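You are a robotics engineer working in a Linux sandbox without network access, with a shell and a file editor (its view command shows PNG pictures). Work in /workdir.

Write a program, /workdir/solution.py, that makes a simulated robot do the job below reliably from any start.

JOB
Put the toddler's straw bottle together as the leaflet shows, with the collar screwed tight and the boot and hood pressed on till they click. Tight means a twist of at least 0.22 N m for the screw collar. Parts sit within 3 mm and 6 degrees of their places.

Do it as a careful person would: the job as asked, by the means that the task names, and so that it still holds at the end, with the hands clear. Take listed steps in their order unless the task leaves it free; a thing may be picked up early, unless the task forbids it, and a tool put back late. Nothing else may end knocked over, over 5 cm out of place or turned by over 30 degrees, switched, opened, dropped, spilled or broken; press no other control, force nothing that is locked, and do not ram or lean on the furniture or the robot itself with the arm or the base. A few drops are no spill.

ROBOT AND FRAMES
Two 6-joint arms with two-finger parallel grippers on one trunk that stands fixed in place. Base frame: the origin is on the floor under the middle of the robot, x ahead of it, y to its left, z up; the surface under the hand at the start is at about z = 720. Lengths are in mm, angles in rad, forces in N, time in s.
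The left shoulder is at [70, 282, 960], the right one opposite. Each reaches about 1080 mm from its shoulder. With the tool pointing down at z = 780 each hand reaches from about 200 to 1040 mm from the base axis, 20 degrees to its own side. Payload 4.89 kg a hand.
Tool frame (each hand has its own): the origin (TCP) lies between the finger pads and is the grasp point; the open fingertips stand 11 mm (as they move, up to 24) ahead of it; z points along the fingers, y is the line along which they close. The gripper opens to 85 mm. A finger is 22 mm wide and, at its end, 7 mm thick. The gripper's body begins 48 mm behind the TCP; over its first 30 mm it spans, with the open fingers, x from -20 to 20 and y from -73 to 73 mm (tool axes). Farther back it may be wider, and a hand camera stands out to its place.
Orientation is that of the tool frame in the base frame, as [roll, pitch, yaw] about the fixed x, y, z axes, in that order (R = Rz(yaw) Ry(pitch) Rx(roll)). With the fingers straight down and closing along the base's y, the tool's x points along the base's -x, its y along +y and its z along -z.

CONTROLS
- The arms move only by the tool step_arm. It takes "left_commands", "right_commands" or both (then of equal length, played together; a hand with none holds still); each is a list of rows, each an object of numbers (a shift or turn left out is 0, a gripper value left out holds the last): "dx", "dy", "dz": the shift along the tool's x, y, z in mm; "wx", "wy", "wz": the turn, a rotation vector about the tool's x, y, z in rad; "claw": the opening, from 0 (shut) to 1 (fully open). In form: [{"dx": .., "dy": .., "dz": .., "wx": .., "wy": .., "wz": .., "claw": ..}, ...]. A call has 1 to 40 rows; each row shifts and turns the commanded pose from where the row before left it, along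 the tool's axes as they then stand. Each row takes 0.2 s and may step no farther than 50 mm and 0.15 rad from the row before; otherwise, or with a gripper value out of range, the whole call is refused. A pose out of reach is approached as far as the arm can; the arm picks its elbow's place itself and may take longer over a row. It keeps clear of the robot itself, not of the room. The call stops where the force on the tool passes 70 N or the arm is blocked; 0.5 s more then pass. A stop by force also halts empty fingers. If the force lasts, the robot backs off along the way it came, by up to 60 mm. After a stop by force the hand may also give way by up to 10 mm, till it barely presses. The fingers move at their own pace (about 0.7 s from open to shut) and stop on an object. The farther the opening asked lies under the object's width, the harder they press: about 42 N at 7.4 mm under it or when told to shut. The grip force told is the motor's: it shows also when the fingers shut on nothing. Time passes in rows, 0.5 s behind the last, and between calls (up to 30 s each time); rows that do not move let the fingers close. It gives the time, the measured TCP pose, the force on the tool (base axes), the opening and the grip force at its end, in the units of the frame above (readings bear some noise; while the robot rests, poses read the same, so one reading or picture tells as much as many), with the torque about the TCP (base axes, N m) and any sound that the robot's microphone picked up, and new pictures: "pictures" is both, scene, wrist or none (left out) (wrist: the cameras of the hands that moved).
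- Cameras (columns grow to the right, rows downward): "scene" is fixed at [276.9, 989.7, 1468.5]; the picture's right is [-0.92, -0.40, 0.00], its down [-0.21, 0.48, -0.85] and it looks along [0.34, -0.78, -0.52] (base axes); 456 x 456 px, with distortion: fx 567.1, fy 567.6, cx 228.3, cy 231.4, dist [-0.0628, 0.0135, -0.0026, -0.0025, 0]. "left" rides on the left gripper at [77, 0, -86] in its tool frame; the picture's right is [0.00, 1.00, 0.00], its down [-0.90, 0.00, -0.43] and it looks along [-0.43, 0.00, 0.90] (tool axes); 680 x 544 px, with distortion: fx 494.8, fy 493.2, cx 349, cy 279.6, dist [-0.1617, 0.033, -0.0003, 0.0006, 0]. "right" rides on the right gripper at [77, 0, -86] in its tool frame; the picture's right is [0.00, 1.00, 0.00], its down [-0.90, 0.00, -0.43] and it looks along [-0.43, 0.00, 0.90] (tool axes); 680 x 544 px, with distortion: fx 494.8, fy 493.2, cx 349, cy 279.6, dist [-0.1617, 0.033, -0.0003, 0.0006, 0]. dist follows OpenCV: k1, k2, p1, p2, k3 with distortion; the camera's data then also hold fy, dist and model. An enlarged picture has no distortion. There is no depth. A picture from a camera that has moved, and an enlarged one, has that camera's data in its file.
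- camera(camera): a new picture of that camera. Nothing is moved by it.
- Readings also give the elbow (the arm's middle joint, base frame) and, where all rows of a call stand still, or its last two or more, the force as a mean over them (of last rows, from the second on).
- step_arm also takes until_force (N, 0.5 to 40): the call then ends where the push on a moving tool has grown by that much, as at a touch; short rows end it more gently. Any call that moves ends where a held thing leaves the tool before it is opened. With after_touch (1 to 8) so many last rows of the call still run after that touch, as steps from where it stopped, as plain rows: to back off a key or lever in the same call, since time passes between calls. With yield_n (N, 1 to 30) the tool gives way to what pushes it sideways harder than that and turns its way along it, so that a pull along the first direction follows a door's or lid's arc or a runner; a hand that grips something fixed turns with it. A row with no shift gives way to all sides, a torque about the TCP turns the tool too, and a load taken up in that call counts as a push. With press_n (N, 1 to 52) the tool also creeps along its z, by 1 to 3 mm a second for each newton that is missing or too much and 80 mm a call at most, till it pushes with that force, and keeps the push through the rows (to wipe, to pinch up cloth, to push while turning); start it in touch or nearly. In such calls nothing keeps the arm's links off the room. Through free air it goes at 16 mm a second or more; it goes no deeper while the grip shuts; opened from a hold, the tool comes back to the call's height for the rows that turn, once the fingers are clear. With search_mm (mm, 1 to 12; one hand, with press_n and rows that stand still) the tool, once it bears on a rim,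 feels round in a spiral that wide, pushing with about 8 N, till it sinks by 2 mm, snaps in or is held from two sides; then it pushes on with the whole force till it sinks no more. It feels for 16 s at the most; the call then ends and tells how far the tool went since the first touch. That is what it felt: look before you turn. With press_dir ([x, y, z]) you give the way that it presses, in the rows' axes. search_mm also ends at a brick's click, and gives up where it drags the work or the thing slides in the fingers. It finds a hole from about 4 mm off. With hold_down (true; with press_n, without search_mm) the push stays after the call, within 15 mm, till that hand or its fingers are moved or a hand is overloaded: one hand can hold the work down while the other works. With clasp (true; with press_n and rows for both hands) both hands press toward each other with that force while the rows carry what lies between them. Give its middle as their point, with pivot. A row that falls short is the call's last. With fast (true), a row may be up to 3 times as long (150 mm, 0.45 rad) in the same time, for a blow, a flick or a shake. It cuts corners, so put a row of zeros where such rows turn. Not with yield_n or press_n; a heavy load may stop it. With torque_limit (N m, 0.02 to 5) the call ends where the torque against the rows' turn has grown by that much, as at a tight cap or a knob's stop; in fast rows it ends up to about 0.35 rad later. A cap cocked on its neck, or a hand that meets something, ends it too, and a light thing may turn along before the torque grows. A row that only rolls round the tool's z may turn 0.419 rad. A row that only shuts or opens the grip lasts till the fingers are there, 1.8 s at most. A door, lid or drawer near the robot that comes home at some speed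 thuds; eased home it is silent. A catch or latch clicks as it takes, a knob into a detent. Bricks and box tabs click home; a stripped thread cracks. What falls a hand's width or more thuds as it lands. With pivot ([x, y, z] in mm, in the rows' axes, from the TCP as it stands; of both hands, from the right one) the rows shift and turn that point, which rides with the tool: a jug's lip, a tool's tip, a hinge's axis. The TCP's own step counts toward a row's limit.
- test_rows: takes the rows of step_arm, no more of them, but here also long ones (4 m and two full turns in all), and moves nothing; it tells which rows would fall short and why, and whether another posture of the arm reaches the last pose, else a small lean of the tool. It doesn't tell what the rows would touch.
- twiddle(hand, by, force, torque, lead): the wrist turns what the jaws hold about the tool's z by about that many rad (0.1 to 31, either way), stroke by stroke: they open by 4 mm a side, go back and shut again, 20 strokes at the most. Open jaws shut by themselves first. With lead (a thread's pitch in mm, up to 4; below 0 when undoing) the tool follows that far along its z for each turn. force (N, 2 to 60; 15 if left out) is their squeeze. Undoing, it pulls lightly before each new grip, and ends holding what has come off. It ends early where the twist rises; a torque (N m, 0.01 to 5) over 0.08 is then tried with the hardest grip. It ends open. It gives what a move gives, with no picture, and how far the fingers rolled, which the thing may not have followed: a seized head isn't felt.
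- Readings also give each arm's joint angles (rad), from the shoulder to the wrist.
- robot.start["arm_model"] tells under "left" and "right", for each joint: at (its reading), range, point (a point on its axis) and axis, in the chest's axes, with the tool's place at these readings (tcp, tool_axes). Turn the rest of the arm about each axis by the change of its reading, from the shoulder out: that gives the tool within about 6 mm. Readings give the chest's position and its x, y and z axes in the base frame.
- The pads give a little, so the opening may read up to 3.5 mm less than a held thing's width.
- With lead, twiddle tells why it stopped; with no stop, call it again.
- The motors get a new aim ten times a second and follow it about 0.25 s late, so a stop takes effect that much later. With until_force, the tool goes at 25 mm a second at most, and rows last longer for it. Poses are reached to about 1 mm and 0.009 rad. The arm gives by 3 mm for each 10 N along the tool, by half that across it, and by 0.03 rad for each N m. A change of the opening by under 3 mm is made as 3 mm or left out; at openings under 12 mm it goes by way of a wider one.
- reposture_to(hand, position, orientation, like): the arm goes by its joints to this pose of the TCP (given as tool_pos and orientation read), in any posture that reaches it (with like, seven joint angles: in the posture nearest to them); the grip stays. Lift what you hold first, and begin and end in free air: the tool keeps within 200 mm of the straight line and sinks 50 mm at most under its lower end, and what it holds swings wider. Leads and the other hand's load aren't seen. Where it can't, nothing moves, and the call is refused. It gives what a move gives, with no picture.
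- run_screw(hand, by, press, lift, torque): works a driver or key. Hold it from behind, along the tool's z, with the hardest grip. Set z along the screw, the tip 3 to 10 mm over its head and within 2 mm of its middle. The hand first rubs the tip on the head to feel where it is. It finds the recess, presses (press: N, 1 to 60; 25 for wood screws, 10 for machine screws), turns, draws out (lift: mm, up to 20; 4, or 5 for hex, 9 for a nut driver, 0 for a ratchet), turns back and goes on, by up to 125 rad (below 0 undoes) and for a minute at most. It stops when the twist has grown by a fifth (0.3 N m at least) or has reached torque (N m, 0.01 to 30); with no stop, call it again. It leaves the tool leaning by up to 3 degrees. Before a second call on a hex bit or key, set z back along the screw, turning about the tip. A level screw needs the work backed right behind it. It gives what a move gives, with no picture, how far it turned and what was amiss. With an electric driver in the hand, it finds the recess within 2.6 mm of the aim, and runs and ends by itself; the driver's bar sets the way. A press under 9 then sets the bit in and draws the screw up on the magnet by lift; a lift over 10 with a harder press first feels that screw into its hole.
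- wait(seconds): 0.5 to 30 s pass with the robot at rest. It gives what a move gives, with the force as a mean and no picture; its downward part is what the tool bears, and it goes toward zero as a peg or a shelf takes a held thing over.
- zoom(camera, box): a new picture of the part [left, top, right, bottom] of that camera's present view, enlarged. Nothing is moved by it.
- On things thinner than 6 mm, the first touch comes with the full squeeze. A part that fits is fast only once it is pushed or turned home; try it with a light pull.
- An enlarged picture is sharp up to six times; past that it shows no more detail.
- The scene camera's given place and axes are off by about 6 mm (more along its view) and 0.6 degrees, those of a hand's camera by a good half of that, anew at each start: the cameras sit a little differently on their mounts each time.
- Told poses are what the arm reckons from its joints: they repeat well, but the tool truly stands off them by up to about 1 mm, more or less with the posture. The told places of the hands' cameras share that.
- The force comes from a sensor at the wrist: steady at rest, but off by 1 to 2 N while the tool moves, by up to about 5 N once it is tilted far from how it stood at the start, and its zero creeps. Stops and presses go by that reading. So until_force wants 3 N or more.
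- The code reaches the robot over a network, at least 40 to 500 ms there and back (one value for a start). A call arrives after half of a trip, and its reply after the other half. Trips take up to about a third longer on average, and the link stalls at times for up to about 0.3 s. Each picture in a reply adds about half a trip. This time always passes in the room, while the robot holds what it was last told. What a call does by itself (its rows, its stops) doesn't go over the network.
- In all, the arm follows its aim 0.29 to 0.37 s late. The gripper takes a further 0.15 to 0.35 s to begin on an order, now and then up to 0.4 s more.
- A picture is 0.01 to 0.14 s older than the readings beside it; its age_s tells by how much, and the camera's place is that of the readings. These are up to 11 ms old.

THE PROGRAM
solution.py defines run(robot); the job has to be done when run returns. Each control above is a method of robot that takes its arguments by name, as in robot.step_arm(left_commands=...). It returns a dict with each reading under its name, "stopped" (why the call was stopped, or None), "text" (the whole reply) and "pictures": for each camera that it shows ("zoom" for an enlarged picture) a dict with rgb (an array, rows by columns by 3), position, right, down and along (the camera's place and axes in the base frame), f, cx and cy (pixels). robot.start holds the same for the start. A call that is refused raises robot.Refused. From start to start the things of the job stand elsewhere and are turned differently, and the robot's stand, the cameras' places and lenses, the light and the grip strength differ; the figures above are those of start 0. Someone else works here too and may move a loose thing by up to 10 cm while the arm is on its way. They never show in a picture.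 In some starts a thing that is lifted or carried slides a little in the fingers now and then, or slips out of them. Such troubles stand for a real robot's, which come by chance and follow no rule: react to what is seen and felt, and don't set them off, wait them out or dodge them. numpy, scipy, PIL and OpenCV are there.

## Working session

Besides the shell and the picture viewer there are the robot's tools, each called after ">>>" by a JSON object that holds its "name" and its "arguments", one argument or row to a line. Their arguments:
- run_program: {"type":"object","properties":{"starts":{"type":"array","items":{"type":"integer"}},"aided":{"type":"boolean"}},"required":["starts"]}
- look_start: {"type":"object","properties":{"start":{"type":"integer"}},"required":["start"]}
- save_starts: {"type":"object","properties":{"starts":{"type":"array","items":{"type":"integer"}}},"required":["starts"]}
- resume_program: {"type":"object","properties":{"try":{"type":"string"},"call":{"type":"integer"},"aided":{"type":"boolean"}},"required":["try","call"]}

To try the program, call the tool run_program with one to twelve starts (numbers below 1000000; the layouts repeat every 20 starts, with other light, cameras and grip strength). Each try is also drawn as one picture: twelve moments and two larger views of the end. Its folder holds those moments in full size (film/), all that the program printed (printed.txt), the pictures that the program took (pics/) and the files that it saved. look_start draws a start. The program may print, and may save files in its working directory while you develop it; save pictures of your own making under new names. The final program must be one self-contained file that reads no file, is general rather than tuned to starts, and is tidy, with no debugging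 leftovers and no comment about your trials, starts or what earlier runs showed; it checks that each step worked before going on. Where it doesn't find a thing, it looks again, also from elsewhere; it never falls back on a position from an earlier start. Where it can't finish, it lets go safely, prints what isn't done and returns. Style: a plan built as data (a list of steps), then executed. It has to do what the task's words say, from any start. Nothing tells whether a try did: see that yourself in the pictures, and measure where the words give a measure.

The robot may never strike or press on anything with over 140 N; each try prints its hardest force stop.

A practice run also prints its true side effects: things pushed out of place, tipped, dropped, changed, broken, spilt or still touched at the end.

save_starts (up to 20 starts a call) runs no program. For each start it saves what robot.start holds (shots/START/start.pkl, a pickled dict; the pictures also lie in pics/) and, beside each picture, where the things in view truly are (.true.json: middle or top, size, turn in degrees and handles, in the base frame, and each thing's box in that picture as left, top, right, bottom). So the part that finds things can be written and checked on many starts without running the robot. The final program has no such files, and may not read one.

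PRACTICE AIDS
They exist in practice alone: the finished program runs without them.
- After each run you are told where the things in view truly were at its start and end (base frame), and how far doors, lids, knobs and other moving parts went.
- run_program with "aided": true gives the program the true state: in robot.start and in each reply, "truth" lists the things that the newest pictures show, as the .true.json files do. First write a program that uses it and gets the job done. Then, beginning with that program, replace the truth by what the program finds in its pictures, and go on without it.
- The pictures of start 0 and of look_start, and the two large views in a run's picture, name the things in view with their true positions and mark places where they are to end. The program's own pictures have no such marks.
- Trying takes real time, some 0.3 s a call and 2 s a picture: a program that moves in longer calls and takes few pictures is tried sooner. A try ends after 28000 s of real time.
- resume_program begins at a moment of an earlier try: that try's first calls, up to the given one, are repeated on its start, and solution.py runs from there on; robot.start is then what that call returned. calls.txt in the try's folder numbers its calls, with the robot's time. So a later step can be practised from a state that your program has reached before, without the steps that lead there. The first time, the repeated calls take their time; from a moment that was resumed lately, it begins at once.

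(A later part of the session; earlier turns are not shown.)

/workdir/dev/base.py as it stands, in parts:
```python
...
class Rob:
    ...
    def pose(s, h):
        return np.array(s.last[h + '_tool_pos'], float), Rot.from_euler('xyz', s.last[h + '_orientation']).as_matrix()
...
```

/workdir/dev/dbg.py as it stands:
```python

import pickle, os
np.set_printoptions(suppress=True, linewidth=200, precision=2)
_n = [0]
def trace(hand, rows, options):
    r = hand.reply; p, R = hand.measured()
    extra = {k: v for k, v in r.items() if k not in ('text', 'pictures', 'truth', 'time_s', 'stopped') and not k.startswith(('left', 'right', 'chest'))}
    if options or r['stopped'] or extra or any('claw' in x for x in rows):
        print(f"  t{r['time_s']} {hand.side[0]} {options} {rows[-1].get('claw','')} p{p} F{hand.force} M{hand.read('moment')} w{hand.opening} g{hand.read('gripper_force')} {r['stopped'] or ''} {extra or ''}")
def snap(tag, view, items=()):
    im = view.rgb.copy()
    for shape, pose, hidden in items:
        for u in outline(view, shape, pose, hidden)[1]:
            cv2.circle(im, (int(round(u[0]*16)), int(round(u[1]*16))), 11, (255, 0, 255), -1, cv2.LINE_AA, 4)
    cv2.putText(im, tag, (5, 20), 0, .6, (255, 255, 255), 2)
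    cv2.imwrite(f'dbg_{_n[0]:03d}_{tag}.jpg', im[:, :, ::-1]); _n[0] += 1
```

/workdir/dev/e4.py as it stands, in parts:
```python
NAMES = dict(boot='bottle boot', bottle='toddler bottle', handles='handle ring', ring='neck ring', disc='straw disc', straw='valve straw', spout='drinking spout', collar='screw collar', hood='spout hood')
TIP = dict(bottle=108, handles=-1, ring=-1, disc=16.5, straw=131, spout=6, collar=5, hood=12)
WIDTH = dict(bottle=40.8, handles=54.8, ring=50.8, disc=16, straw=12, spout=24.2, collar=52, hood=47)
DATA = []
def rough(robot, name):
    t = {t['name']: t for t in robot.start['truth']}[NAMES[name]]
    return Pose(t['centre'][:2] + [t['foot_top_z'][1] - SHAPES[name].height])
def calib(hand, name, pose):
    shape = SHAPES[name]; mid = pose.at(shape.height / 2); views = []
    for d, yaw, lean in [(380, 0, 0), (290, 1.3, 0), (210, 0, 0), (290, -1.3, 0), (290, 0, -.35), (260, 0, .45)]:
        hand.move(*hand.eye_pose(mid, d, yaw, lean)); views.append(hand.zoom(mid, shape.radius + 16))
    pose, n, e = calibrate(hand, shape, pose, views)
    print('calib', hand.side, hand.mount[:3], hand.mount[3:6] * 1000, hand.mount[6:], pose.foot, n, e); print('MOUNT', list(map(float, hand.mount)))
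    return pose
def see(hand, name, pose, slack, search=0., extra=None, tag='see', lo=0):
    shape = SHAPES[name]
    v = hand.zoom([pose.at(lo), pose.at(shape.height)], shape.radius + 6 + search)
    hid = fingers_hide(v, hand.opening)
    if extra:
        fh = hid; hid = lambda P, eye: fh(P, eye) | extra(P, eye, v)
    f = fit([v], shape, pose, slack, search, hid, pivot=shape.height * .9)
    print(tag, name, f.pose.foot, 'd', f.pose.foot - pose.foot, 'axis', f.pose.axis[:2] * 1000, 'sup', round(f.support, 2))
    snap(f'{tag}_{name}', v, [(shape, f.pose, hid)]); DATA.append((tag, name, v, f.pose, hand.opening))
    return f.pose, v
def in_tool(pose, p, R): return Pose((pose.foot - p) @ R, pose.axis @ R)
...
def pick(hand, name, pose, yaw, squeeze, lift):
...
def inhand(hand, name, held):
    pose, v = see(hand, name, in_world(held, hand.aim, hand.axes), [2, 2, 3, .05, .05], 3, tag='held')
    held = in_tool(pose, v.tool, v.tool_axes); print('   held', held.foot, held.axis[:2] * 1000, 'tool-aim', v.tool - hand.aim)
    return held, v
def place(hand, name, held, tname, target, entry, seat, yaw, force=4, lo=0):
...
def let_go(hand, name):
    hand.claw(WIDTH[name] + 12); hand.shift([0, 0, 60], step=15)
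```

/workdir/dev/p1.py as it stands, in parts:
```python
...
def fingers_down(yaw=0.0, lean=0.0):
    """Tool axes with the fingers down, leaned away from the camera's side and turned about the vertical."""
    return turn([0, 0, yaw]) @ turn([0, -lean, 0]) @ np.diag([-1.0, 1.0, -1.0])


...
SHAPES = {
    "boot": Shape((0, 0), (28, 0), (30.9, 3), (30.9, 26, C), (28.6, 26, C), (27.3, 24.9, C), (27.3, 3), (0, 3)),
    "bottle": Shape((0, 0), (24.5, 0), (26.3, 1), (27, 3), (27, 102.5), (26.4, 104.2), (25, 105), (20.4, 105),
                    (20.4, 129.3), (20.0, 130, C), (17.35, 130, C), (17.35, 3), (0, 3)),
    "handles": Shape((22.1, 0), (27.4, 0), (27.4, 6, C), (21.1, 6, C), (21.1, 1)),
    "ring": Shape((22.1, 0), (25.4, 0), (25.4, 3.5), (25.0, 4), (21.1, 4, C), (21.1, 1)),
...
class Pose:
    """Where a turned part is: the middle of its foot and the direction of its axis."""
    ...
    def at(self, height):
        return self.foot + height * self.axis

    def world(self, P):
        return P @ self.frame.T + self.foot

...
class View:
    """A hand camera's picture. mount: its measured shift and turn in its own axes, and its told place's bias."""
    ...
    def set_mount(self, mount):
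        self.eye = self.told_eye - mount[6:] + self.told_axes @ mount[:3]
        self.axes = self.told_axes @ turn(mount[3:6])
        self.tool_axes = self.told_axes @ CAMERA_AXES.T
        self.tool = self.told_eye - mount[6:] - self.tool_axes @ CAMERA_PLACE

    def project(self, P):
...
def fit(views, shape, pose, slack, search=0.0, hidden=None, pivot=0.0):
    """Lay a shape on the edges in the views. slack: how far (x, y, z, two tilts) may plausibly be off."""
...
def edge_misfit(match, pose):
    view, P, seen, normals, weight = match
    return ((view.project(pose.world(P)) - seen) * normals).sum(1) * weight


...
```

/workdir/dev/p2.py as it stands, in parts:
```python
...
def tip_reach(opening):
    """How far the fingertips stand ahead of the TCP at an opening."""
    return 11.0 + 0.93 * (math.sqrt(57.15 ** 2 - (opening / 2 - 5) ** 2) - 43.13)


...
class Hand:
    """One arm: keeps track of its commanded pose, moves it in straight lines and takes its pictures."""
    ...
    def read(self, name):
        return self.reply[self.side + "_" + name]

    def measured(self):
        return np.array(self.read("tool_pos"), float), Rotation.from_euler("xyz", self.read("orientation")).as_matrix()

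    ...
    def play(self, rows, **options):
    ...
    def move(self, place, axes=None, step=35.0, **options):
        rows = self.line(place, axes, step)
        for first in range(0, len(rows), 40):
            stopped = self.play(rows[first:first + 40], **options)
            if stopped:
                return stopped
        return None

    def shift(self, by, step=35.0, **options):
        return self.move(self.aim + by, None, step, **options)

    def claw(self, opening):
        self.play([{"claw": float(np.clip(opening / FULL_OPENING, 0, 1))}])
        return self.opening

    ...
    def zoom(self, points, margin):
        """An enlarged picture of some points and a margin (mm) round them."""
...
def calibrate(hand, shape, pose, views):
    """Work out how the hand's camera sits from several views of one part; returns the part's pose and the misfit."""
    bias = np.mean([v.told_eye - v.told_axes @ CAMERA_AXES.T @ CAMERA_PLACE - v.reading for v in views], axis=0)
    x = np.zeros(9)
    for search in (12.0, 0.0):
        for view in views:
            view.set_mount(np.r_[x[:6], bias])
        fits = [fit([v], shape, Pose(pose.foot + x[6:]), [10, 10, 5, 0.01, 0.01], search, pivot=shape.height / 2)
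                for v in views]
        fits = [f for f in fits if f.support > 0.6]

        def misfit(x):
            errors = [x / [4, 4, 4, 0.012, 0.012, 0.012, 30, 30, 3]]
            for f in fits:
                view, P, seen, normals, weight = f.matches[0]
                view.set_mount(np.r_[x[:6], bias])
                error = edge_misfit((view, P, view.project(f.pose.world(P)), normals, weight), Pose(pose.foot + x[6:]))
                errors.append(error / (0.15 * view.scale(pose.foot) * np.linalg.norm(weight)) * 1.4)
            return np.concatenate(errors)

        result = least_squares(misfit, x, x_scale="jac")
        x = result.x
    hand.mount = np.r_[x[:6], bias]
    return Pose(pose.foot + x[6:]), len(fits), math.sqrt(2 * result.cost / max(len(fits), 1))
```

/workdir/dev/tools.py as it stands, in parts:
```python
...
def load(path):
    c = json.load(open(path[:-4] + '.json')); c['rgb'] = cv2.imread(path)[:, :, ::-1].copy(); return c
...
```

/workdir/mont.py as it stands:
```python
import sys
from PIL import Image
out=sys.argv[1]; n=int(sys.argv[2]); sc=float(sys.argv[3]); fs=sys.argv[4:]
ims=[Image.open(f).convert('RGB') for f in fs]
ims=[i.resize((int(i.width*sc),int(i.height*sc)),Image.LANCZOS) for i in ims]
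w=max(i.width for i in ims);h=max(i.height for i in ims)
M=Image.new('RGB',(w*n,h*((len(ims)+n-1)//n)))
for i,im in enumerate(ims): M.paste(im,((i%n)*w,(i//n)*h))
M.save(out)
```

View /workdir/pics/m.png

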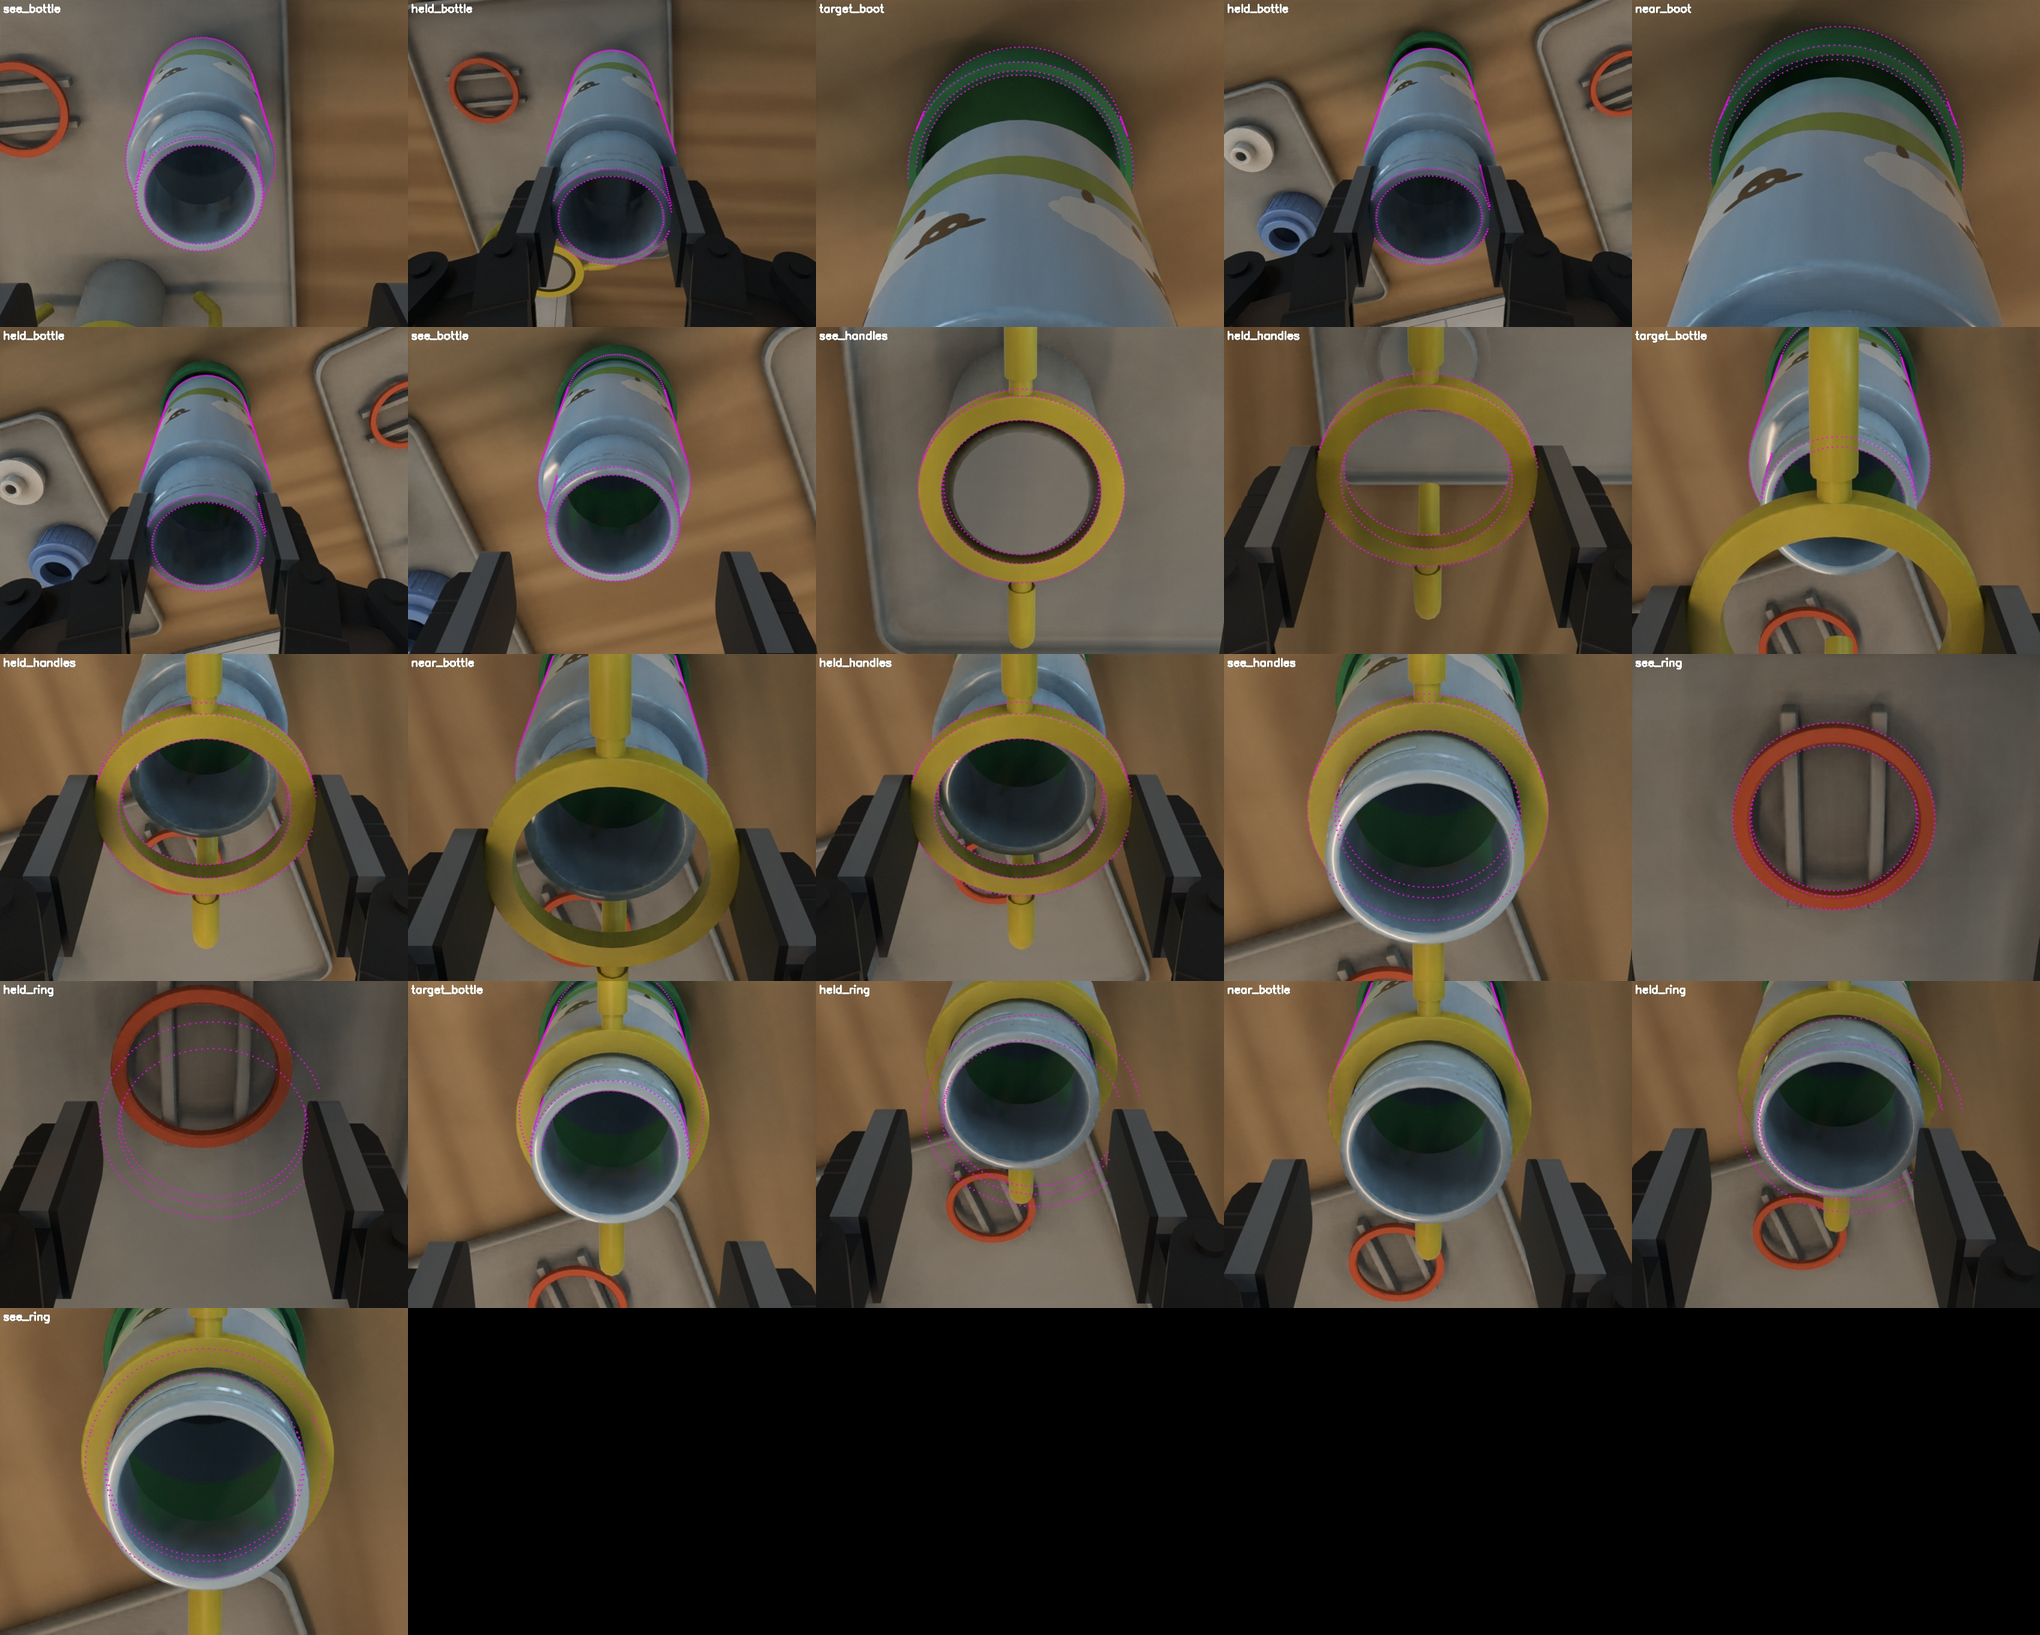

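```bash
cd /workdir; ls runs/006_start0/pics | grep png | head -12 | tr '\n' ' '; head -8 runs/006_start0/calls.txt | cut -c1-200; python3 - <<'E'
import sys; sys.path.insert(0,'dev')
from p1 import *; from tools import *
import glob
for f in sorted(glob.glob('runs/006_start0/pics/*zoom.png'))[:6]:
    v=View(load(f)); r=fit([v],SHAPES['boot'],Pose((654,79,720)),[10,10,5,.01,.01],12.,pivot=13); print(r.pose.foot,r.support)
E
```

```text
000_left.png 000_right.png 000_scene.png 003_zoom.png 006_zoom.png 008_zoom.png 011_zoom.png 013_zoom.png 016_zoom.png 022_zoom.png 030_zoom.png 035_zoom.png 1 1.3 s step_arm
2 4.0 s step_arm
3 4.3 s zoom
4 7.6 s step_arm
5 8.0 s zoom
6 11.2 s step_arm
7 11.6 s zoom
8 14.8 s step_arm
[655.36585667  79.62005253 718.60487256] 1.0
[653.57495506  81.27188307 718.35175909] 0.9982078853046595
[655.26993209  79.23168289 718.33761065] 0.9981916817359855
[654.16654053  77.54560286 718.42824437] 1.0
[654.95404788  79.5178391  717.81600811] 1.0
[655.28769111  79.41196418 719.57885879] 0.9787985865724381
```

```bash
cd /workdir; python3 - <<'E'
s=open('dev/p2.py').read()
s=s.replace('''        fits = [f for f in fits if f.support > 0.6]

        def misfit(x):
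            errors = [x / [4, 4, 4, 0.012, 0.012, 0.012, 30, 30, 3]]
            for f in fits:
                view, P, seen, normals, weight = f.matches[0]
                view.set_mount(np.r_[x[:6], bias])
                error = edge_misfit((view, P, view.project(f.pose.world(P)), normals, weight), Pose(pose.foot + x[6:]))
''','''        fits = [(view, P, view.project(f.pose.world(P)), normals, weight)
                for f in fits if f.support > 0.6 for view, P, _, normals, weight in f.matches]

        def misfit(x):
            errors = [x / [4, 4, 4, 0.012, 0.012, 0.012, 30, 30, 3]]
            for match in fits:
                view, weight = match[0], match[4]
                view.set_mount(np.r_[x[:6], bias])
                error = edge_misfit(match, Pose(pose.foot + x[6:]))
''')
open('dev/p2.py','w').write(s)
s=open('dev/dbg.py').read()
s=s.replace("not k.startswith(('left', 'right', 'chest'))","not k.startswith(('left', 'right', 'chest', 'stopped'))").replace("{r['stopped'] or ''}","{(r['stopped'] or '')[:90]}")
open('dev/dbg.py','w').write(s)
s=open('dev/e4.py').read()
s=s.replace("DATA.append((tag, name, v, f.pose, hand.opening))","DATA.append((tag, name, {k: x for k, x in v.__dict__.items() if k != 'smooth'}, f.pose.foot, f.pose.axis, hand.opening))")
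open('dev/e4.py','w').write(s)
E
cat > dev/r5.py <<'E'
def run(robot):
    L = Hand(robot, 'left')
    T = {n: rough(robot, n) for n in NAMES}
    L.move(np.r_[L.aim[:2], 1000])
    boot = calib(L, 'boot', T['boot'])
    L.move((520, 150, 800), fingers_down())
    for w in (85, 70, 55, 40, 25, 12, 0):
        L.claw(w); L.move((520, 150, 720 + tip_reach(w) + 6)); L.shift([0, 0, -12], step=.6, until_force=3); print('TIP', w, L.opening, L.measured()[0][2] - 720, tip_reach(L.opening), L.force); L.shift([0, 0, 25])
    hand, name, pose = L, 'ring', T['ring']
    hand.move(np.r_[hand.aim[:2], 900]); hand.claw(70)
    hand.move(np.r_[pose.foot[:2], 900], fingers_down(math.pi / 2 + .09)); hand.move(pose.at(80))
    pose, v = see(hand, name, pose, [10, 10, 1.5, .003, .003], 8)
    hand.claw(62)
    hand.move(pose.at(-2 + tip_reach(50)), step=8, until_force=6)
    for w in (49, 46, 43, 35, 55, 47.5):
        hand.claw(w)
        see(hand, name, pose, [1, 1, 1, .003, .003], 0, tag=f'w{w}')
        hand.shift([0, 0, 5]); see(hand, name, Pose(pose.at(5)), [1, 1, 1, .003, .003], 0, tag=f'up{w}'); hand.shift([0, 0, -5]); print(hand.opening, hand.read('gripper_force'))
    hand.claw(62); hand.shift([0, 0, 50])
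E
cat dev/p1.py dev/p2.py dev/dbg.py dev/e4.py dev/r5.py > solution.py
```

```text
(no output)
```

>>> {"name": "run_program", "arguments": {
  "starts": [0],
  "aided": true
}}

```text
start 0: the program ran to its end; ended at 130 s after 81 calls; force stops 0; side effects: none; picture: runs/007_start0/film.png
truly, at the start (base frame, mm): bottle boot middle [654.0, 79.0, 733.0], turned 163.0 degrees; handle ring middle [830.0, 258.0, 760.0], turned -85.0 degrees; neck ring middle [708.0, 212.0, 734.0], turned 5.0 degrees; straw disc middle [660.0, -79.0, 736.0], turned -4.0 degrees; valve straw middle [814.0, -179.0, 795.0], turned -4.0 degrees; drinking spout middle [654.0, -169.0, 745.0], turned -4.0 degrees; toddler bottle middle [700.0, 307.0, 789.0], turned -85.0 degrees; screw collar middle [740.0, -84.0, 740.0], turned -4.0 degrees; spout hood middle [821.0, -95.0, 745.0], turned -4.0 degrees; lid parts tray middle [737.0, -129.0, 742.0], turned -94.0 degrees; straw bottle tray middle [764.0, 262.0, 756.0], turned -85.0 degrees
truly, at the end (base frame, mm): bottle boot middle [654.0, 79.0, 733.0], turned 163.0 degrees; handle ring middle [830.0, 258.0, 760.0], turned -85.0 degrees; neck ring middle [692.0, 210.0, 733.0], turned 5.0 degrees; straw disc middle [660.0, -79.0, 736.0], turned -4.0 degrees; valve straw middle [814.0, -179.0, 795.0], turned -4.0 degrees; drinking spout middle [654.0, -169.0, 745.0], turned -4.0 degrees; toddler bottle middle [700.0, 307.0, 789.0], turned -85.0 degrees; screw collar middle [740.0, -84.0, 740.0], turned -4.0 degrees; spout hood middle [821.0, -95.0, 745.0], turned -4.0 degrees; straw bottle tray middle [764.0, 262.0, 756.0], turned -85.0 degrees; lid parts tray middle [737.0, -129.0, 742.0], turned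 -94.0 degrees; straw bottle leaflet middle [1010.0, 50.0, 853.0], turned -90.0 degrees
l {} 0.0 p[519.9 150.4 769.3] F[ 0.1 -0.5  0.1] M[0.08, 0.0, -0.03] w0.0 g30.0  
  t76.8 l {'until_force': 3}  p[520.1 150.3 743.8] F[-0.3 -0.7  0.8] M[0.09, -0.07, 0.01] w0.0 g30.1 stopped in row 14 (left hand): the force on the tool changed by as much as was asked; the  
TIP 0 0.0 23.799999999999955 23.83479718352946 [-0.3 -0.7  0.8]
  t82.0 l {} 0.8235294117647058 p[519.7 150.2 899.9] F[ 0.2 -0.7  0.4] M[0.09, 0.02, -0.02] w70.5 g0.1  
see ring [708.57 211.75 732.69] d [ 0.57 -0.25  0.69] axis [-0.04  0.05] sup 0.94
  t89.4 l {} 0.7294117647058823 p[707.7 211.8 812.5] F[-0.9 -1.1  0.9] M[0.15, -0.11, 0.0] w62.4 g0.1  
  t92.8 l {'until_force': 6}  p[708.2 211.9 751.3] F[-0.7 -0.5  1. ] M[0.07, -0.09, 0.0] w62.4 g0.1  
  t95.4 l {} 0.5764705882352941 p[708.2 211.9 751.6] F[-0.8 -0.7  1. ] M[0.1, -0.1, 0.0] w49.7 g0.6  
w49 ring [708.13 212.97 730.79] d [-0.43  1.22 -1.9 ] axis [ 0.06 -1.48] sup 0.74
up49 ring [708.3  211.52 736.91] d [-0.27 -0.23 -0.77] axis [-0.08  0.49] sup 0.48
49.7 0.0
  t101.2 l {} 0.5411764705882353 p[708.3 212.  751.2] F[-0.3 -0.8  1.3] M[0.11, -0.04, -0.01] w46.3 g0.2  
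w46 ring [708.08 211.72 732.78] d [-0.48 -0.03  0.1 ] axis [-0.1   0.02] sup 0.23
up46 ring [708.32 211.61 738.46] d [-0.25 -0.14  0.78] axis [-0.16 -0.23] sup 0.26
46.3 0.1
  t106.8 l {} 0.5058823529411764 p[708.2 211.8 751.5] F[ 0.  -0.8  2.1] M[0.07, 0.09, -0.01] w43.7 g1.2  
w43 ring [708.5  211.56 732.71] d [-0.07 -0.18  0.03] axis [0.12 0.08] sup 0.24
up43 ring [708.44 211.37 736.99] d [-0.13 -0.38 -0.7 ] axis [-0.45 -0.09] sup 0.33
43.7 0.2
  t112.3 l {} 0.4117647058823529 p[708.5 211.7 752.2] F[-0.7 -1.4  2.9] M[0.1, 0.0, 0.0] w35.6 g0.8  
w35 ring [708.28 211.83 732.38] d [-0.28  0.08 -0.3 ] axis [-0.1   0.39] sup 0.26
up35 ring [708.16 211.11 737.42] d [-0.41 -0.64 -0.27] axis [-0.    0.07] sup 0.33
35.6 0.1
  t117.6 l {} 0.6470588235294118 p[708.6 211.9 751.1] F[-0.8 -0.2  0.9] M[0.04, -0.11, 0.0] w55.6 g0.0  
w55 ring [708.74 211.94 732.85] d [0.17 0.19 0.17] axis [-0.01  0.13] sup 0.1
up55 ring [709.19 212.11 737.99] d [0.62 0.36 0.31] axis [-0.06  0.1 ] sup 0.09
55.6 0.0
  t123.3 l {} 0.5588235294117647 p[708.4 211.9 751. ] F[-0.4 -0.3  0.5] M[0.05, -0.05, 0.0] w47.6 g0.1  
w47.5 ring [708.63 211.8  732.52] d [ 0.06  0.05 -0.16] axis [0.04 0.08] sup 0.12
up47.5 ring [709.52 211.64 737.96] d [ 0.95 -0.11  0.28] axis [-0.13  0.11] sup 0.11
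47.6 0.0
  t128.6 l {} 0.7294117647058823 p[708.3 211.8 750.9] F[-0.2 -0.8  0.8] M[0.12, -0.02, 0.0] w62.4 g0.1
```

```bash
cd /workdir; grep -E "calib|MOUNT|TIP" runs/007_start0/printed.txt; python3 mont.py pics/m.png 4 .6 $(ls runs/007_start0/dbg_*.jpg | tail -12)
```

```text
calib left [ 0.38 -1.24 -1.61] [ 0.94 -2.14 -1.21] [-0.34  0.5  -1.13] [653.63  78.73 720.3 ] 6 0.798827802369881
MOUNT [0.3809075952366004, -1.2396448394505162, -1.6083317102444072, 0.0009442230291744442, -0.00214230836513658, -0.0012133678769652998, -0.3352547775581911, 0.4966044229340862, -1.1316888378446492]
TIP 85 85.3 10.700000000000045 10.87477418463768 [-0.4 -0.6  0.9]
TIP 70 70.5 16.200000000000045 15.982689278299855 [-0.5 -0.7  0.8]
TIP 55 55.1 19.700000000000045 19.726232778245688 [-0.3 -0.4  1.1]
TIP 40 40.3 22.399999999999977 22.137078886976603 [-0.3 -0.6  1.3]
TIP 25 25.2 23.799999999999955 23.566540391974243 [-0.2 -1.4  1.3]
TIP 12 12.5 24.0 24.025885224550418 [-0.1 -0.6  0.9]
TIP 0 0.0 23.799999999999955 23.83479718352946 [-0.3 -0.7  0.8]
```

View /workdir/pics/m.png

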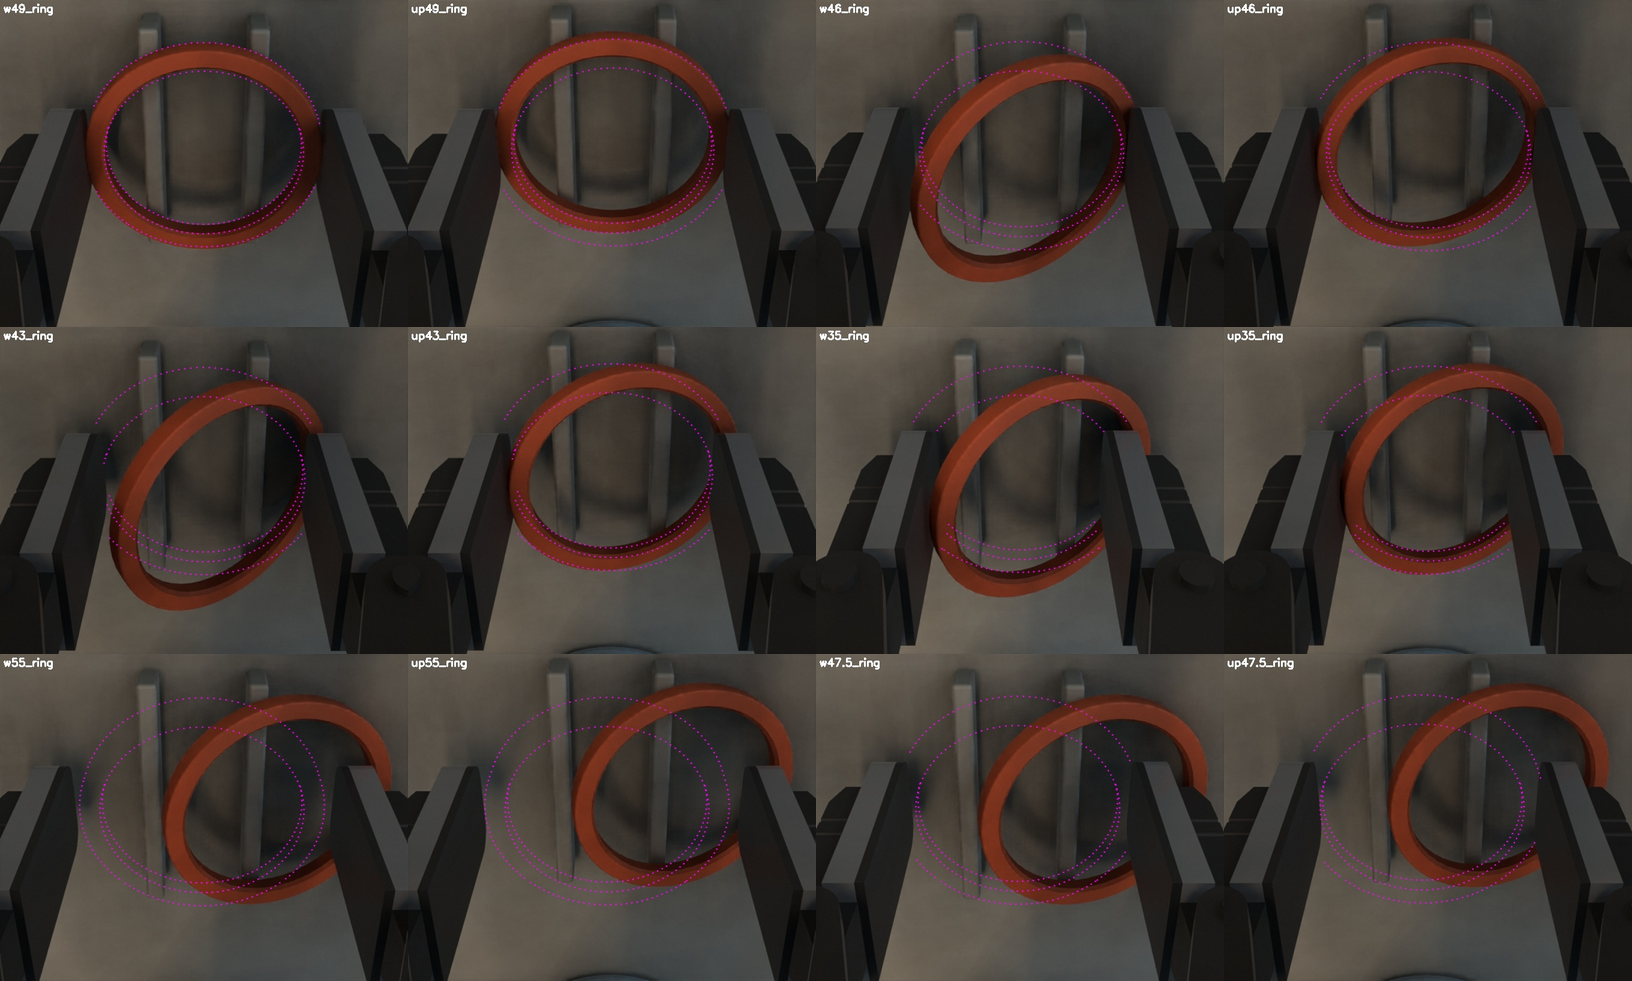

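```bash
cd /workdir; cat > dev/r6.py <<'E'
ML = np.array([0.38, -1.24, -1.608, 0.00094, -0.00214, -0.00121, -0.335, 0.497, -1.132])
def run(robot):
    L = Hand(robot, 'left'); L.mount = ML
    T = {n: rough(robot, n) for n in NAMES}
    L.move(np.r_[L.aim[:2], 1000])
    hand, name, pose = L, 'ring', T['ring']
    hand.move(np.r_[pose.foot[:2], 950], fingers_down(math.pi / 2 + .09))
    for w, tip in ((47.5, -3), (45, -3), (40, -3), (30, -3), (49, -5), (0, 0.5)):
        hand.claw(70); hand.move(pose.at(80))
        pose, v = see(hand, name, Pose(np.r_[pose.foot[:2], 732]), [10, 10, .1, .003, .003], 8)
        if w:
            hand.claw(60); hand.move(pose.at(tip + tip_reach(50)), step=8, until_force=6)
        else:
            hand.claw(18); hand.move(pose.at(tip + 24) + hand.axes[:, 1] * 21.7, step=8, until_force=6)
        hand.claw(w)
        see(hand, name, pose, [1, 1, .1, .003, .003], 0, tag=f'w{w}')
        hand.shift([0, 0, 4]); see(hand, name, Pose(pose.at(4)), [1, 1, .1, .003, .003], 0, tag=f'up{w}'); print('AFTER', hand.opening, hand.read('gripper_force')); hand.shift([0, 0, -3])
        hand.claw(60 if w else 18); hand.shift([0, 0, 20])
    hand.shift([0, 0, 50])
E
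cat dev/p1.py dev/p2.py dev/dbg.py dev/e4.py dev/r6.py > solution.py
```

```text
(no output)
```

>>> {"name": "run_program", "arguments": {
  "starts": [0],
  "aided": true
}}

```text
start 0: the program ran to its end; ended at 112 s after 75 calls; force stops 0; side effects: none; picture: runs/008_start0/film.png
truly, at the start (base frame, mm): bottle boot middle [654.0, 79.0, 733.0], turned 163.0 degrees; handle ring middle [830.0, 258.0, 760.0], turned -85.0 degrees; neck ring middle [708.0, 212.0, 734.0], turned 5.0 degrees; straw disc middle [660.0, -79.0, 736.0], turned -4.0 degrees; valve straw middle [814.0, -179.0, 795.0], turned -4.0 degrees; drinking spout middle [654.0, -169.0, 745.0], turned -4.0 degrees; toddler bottle middle [700.0, 307.0, 789.0], turned -85.0 degrees; screw collar middle [740.0, -84.0, 740.0], turned -4.0 degrees; spout hood middle [821.0, -95.0, 745.0], turned -4.0 degrees; lid parts tray middle [737.0, -129.0, 742.0], turned -94.0 degrees; straw bottle tray middle [764.0, 262.0, 756.0], turned -85.0 degrees
truly, at the end (base frame, mm): bottle boot middle [654.0, 79.0, 733.0], turned 163.0 degrees; handle ring middle [830.0, 258.0, 760.0], turned -85.0 degrees; neck ring middle [709.0, 212.0, 734.0], turned 5.0 degrees; straw disc middle [660.0, -79.0, 736.0], turned -4.0 degrees; valve straw middle [814.0, -179.0, 795.0], turned -4.0 degrees; drinking spout middle [654.0, -169.0, 745.0], turned -4.0 degrees; toddler bottle middle [700.0, 307.0, 789.0], turned -85.0 degrees; screw collar middle [740.0, -84.0, 740.0], turned -4.0 degrees; spout hood middle [821.0, -95.0, 745.0], turned -4.0 degrees; straw bottle tray middle [764.0, 262.0, 756.0], turned -85.0 degrees; lid parts tray middle [737.0, -129.0, 742.0], turned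 -94.0 degrees; straw bottle leaflet middle [1010.0, 50.0, 853.0], turned -90.0 degrees
17  0.17 -0.01] axis [-0.04  0.49] sup 0.33
AFTER 42.1 1.1
  t56.7 l {} 0.7058823529411765 p[708.1 211.8 750.3] F[-0.2 -0.2  0.4] M[0.03, -0.03, -0.01] w60.3 g0.0  
  t59.6 l {} 0.8235294117647058 p[707.6 212.  770. ] F[ 0.   0.  -0.2] M[0.0, 0.0, -0.02] w70.5 g0.0  
see ring [708.26 212.   732.06] d [ 0.   -0.1   0.06] axis [ 0.13 -0.95] sup 0.93
  t63.3 l {} 0.7058823529411765 p[707.8 211.8 811.9] F[-0.3 -0.5  0.3] M[0.09, -0.04, -0.02] w60.3 g0.0  
  t66.9 l {'until_force': 6}  p[708.2 211.9 749.3] F[-0.5 -0.5  1. ] M[0.08, -0.07, 0.0] w60.3 g0.1  
  t68.9 l {} 0.35294117647058826 p[708.2 211.9 749.5] F[-0.2 -0.9  0.8] M[0.14, -0.03, -0.01] w30.7 g0.1  
w30 ring [708.1  211.85 732.06] d [-0.16 -0.15  0.  ] axis [ 0.13 -1.07] sup 0.37
up30 ring [708.04 212.4  736.06] d [-0.22  0.41 -0.  ] axis [-0.1  0.4] sup 0.25
AFTER 31.7 1.5
  t74.9 l {} 0.7058823529411765 p[708.  212.  750.6] F[-0.8 -0.4  0.5] M[0.05, -0.1, -0.01] w60.3 g0.2  
  t77.9 l {} 0.8235294117647058 p[707.8 212.  770.1] F[-0.4 -0.7  0.1] M[0.1, -0.05, -0.03] w70.5 g0.1  
see ring [708.09 212.09 732.06] d [-0.17  0.09  0.06] axis [ 0.1 -0.9] sup 0.94
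  t81.5 l {} 0.7058823529411765 p[708.  211.9 811.8] F[-0.5 -0.3 -0.1] M[0.05, -0.06, -0.02] w60.3 g0.1  
  t85.2 l {'until_force': 6}  p[708.2 211.7 748. ] F[-0.2 -0.6  0.6] M[0.09, -0.02, 0.0] w60.3 g0.1  
  t86.8 l {} 0.5764705882352941 p[708.2 211.7 747.9] F[-0.4 -0.8  0.9] M[0.12, -0.06, 0.0] w49.9 g0.8  
w49 ring [707.71 212.23 732.03] d [-0.37  0.14 -0.03] axis [-0.01  0.25] sup 0.62
up49 ring [707.6  212.4  736.02] d [-0.49  0.31 -0.03] axis [-0.25  0.98] sup 0.67
AFTER 49.9 0.4
  t92.1 l {} 0.7058823529411765 p[708.  211.8 748.5] F[-0.5 -0.2  0.8] M[0.03, -0.08, 0.0] w59.5 g0.1  
  t95.0 l {} 0.8235294117647058 p[707.7 212.1 768.3] F[-0.3 -0.6 -0.1] M[0.09, -0.03, -0.04] w70.7 g0.2  
see ring [708.01 212.15 732.07] d [-0.08  0.06  0.07] axis [ 0.23 -1.37] sup 0.92
  t99.2 l {} 0.21176470588235294 p[708.1 211.9 812.4] F[-0.3 -1.  -0.2] M[0.15, -0.03, -0.02] w17.7 g0.0  
  t102.6 l {'until_force': 6}  p[686.2 210.1 757.5] F[-0.6 -0.2  0.9] M[0.03, -0.07, 0.01] w17.7 g0.0  
  t104.3 l {} 0.0 p[686.5 210.1 757.1] F[-0.5 -0.2  1. ] M[0.03, -0.06, -0.01] w6.5 g41.2  
w0 ring [708.96 212.51 732.1 ] d [0.94 0.37 0.03] axis [-0.02 -1.1 ] sup 0.75
up0 ring [709.   212.38 736.1 ] d [0.99 0.24 0.03] axis [-0.21  0.24] sup 0.77
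AFTER 6.5 40.7
  t109.5 l {} 0.21176470588235294 p[686.8 210.  758.1] F[-0.8 -1.   0.3] M[0.15, -0.11, -0.01] w17.9 g0.1
```

```bash
cd /workdir; grep -B3 AFTER runs/008_start0/printed.txt | cut -c1-130 | head -20; python3 mont.py pics/m.png 4 .6 $(ls runs/008_start0/dbg_*.jpg | grep -v see)
```

```text
  t15.7 l {} 0.5588235294117647 p[708.3 212.  749.5] F[ 0.  -0.7  0.8] M[0.09, -0.01, 0.01] w47.6 g0.7  
w47.5 ring [707.81 212.35 732.03] d [-0.45  0.44 -0.02] axis [0.07 0.03] sup 0.53
up47.5 ring [707.44 212.46 736.07] d [-0.81  0.56  0.02] axis [ 0.12 -1.06] sup 0.43
AFTER 47.6 0.1
--
  t33.1 l {} 0.5294117647058824 p[708.1 211.8 749.2] F[-0.3 -0.7  0.7] M[0.11, -0.05, 0.01] w45.5 g1.0  
w45 ring [707.8  212.22 732.04] d [-0.37  0.16 -0.02] axis [ 0.04 -0.51] sup 0.39
up45 ring [708.11 212.19 736.04] d [-0.07  0.13 -0.01] axis [-0.07  0.45] sup 0.42
AFTER 45.5 1.2
--
  t51.4 l {} 0.47058823529411764 p[708.2 211.9 749.7] F[-0.1 -0.5  0.9] M[0.07, -0.01, 0.0] w41.1 g0.6  
w40 ring [708.32 211.74 732.06] d [ 0.06 -0.36 -0.  ] axis [ 0.17 -1.17] sup 0.37
up40 ring [708.09 212.27 736.05] d [-0.17  0.17 -0.01] axis [-0.04  0.49] sup 0.33
AFTER 42.1 1.1
--
  t68.9 l {} 0.35294117647058826 p[708.2 211.9 749.5] F[-0.2 -0.9  0.8] M[0.14, -0.03, -0.01] w30.7 g0.1  
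w30 ring [708.1  211.85 732.06] d [-0.16 -0.15  0.  ] axis [ 0.13 -1.07] sup 0.37
up30 ring [708.04 212.4  736.06] d [-0.22  0.41 -0.  ] axis [-0.1  0.4] sup 0.25
AFTER 31.7 1.5
--
```

View /workdir/pics/m.png

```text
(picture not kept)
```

```bash
cd /workdir; ls dev runs; cat > dev/r7.py <<'E'
WIDTH['ring'] = 6.5; TIP['ring'] = 1.0
def pick_ring(hand, pose, yaw):
    hand.move(np.r_[hand.aim[:2], max(hand.aim[2], 960)]); hand.claw(70)
    hand.move(np.r_[pose.foot[:2], 960], fingers_down(yaw)); hand.move(pose.at(80))
    pose, v = see(hand, 'ring', pose, [10, 10, 1.5, .003, .003], 8)
    hand.claw(16)
    at = pose.at(TIP['ring'] + 24) + hand.axes[:, 1] * 22.0
    hand.move(at + [0, 0, 20]); hand.move(at, step=8, until_force=6); hand.claw(0)
    held = in_tool(pose, hand.aim, hand.axes); print('expected', held.foot)
    hand.shift([0, 0, 30], step=15)
    return inhand(hand, 'ring', held)
def run(robot):
    L = Hand(robot, 'left'); R = Hand(robot, 'right')
    T = {n: rough(robot, n) for n in NAMES}
    L.move(np.r_[L.aim[:2], 1000])
    boot = calib(L, 'boot', T['boot'])
    held, _ = pick(L, 'bottle', T['bottle'], 0, 8, 30)
    boot, held, z0 = place(L, 'bottle', held, 'boot', boot, 26, 5, -.35)
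    for f in (25, 35, 42, 50):
        L.play([{'dz': 0}] * 8, press_n=f); print(L.measured()[0][2] - z0)
        if 'heard' in L.reply: break
    let_go(L, 'bottle')
    bottle, _ = see(L, 'bottle', Pose(boot.at(5)), [5, 5, 5, .01, .01], 5)
    yaw = math.pi / 2 + math.radians(5)
    held, _ = pick(L, 'handles', T['handles'], yaw, 4, 75)
    bottle, held, z0 = place(L, 'handles', held, 'bottle', bottle, 130, 105, yaw - .35, lo=100)
    let_go(L, 'handles')
    held, _ = pick_ring(L, T['ring'], yaw)
    bottle, held, z0 = place(L, 'ring', held, 'bottle', bottle, 130, 128, yaw - .35, force=3, lo=100)
    L.shift([0, 0, 0.0]); L.claw(14); L.shift([0, 0, 60], step=15); L.claw(70); L.move(bottle.at(190))
    see(L, 'ring', Pose(bottle.at(111)), [2, 2, 3, .03, .03], 2)
    L.move(L.aim + [0, 0, 80]); L.move((450, 380, 1000), fingers_down())
    R.move(np.r_[R.aim[:2], 1000])
    calib(R, 'collar', T['collar'])
    R.move(np.r_[R.aim[:2], 1000])
    print('BOTTLE', bottle.foot)
    pickle.dump(DATA, open('data.pkl', 'wb'))
E
cat dev/p1.py dev/p2.py dev/dbg.py dev/e4.py dev/r7.py > solution.py
```

```text
dev:
base.py
dbg.py
e1.py
e2.py
e3.py
e4.py
meas.py
p1.py
p2.py
r4.py
r5.py
r6.py
t1.py
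t2.py
t3.py
tools.py
vis.py

runs:
002_start4
003_start0
004_start0
005_start0
006_start0
007_start0
008_start0
```

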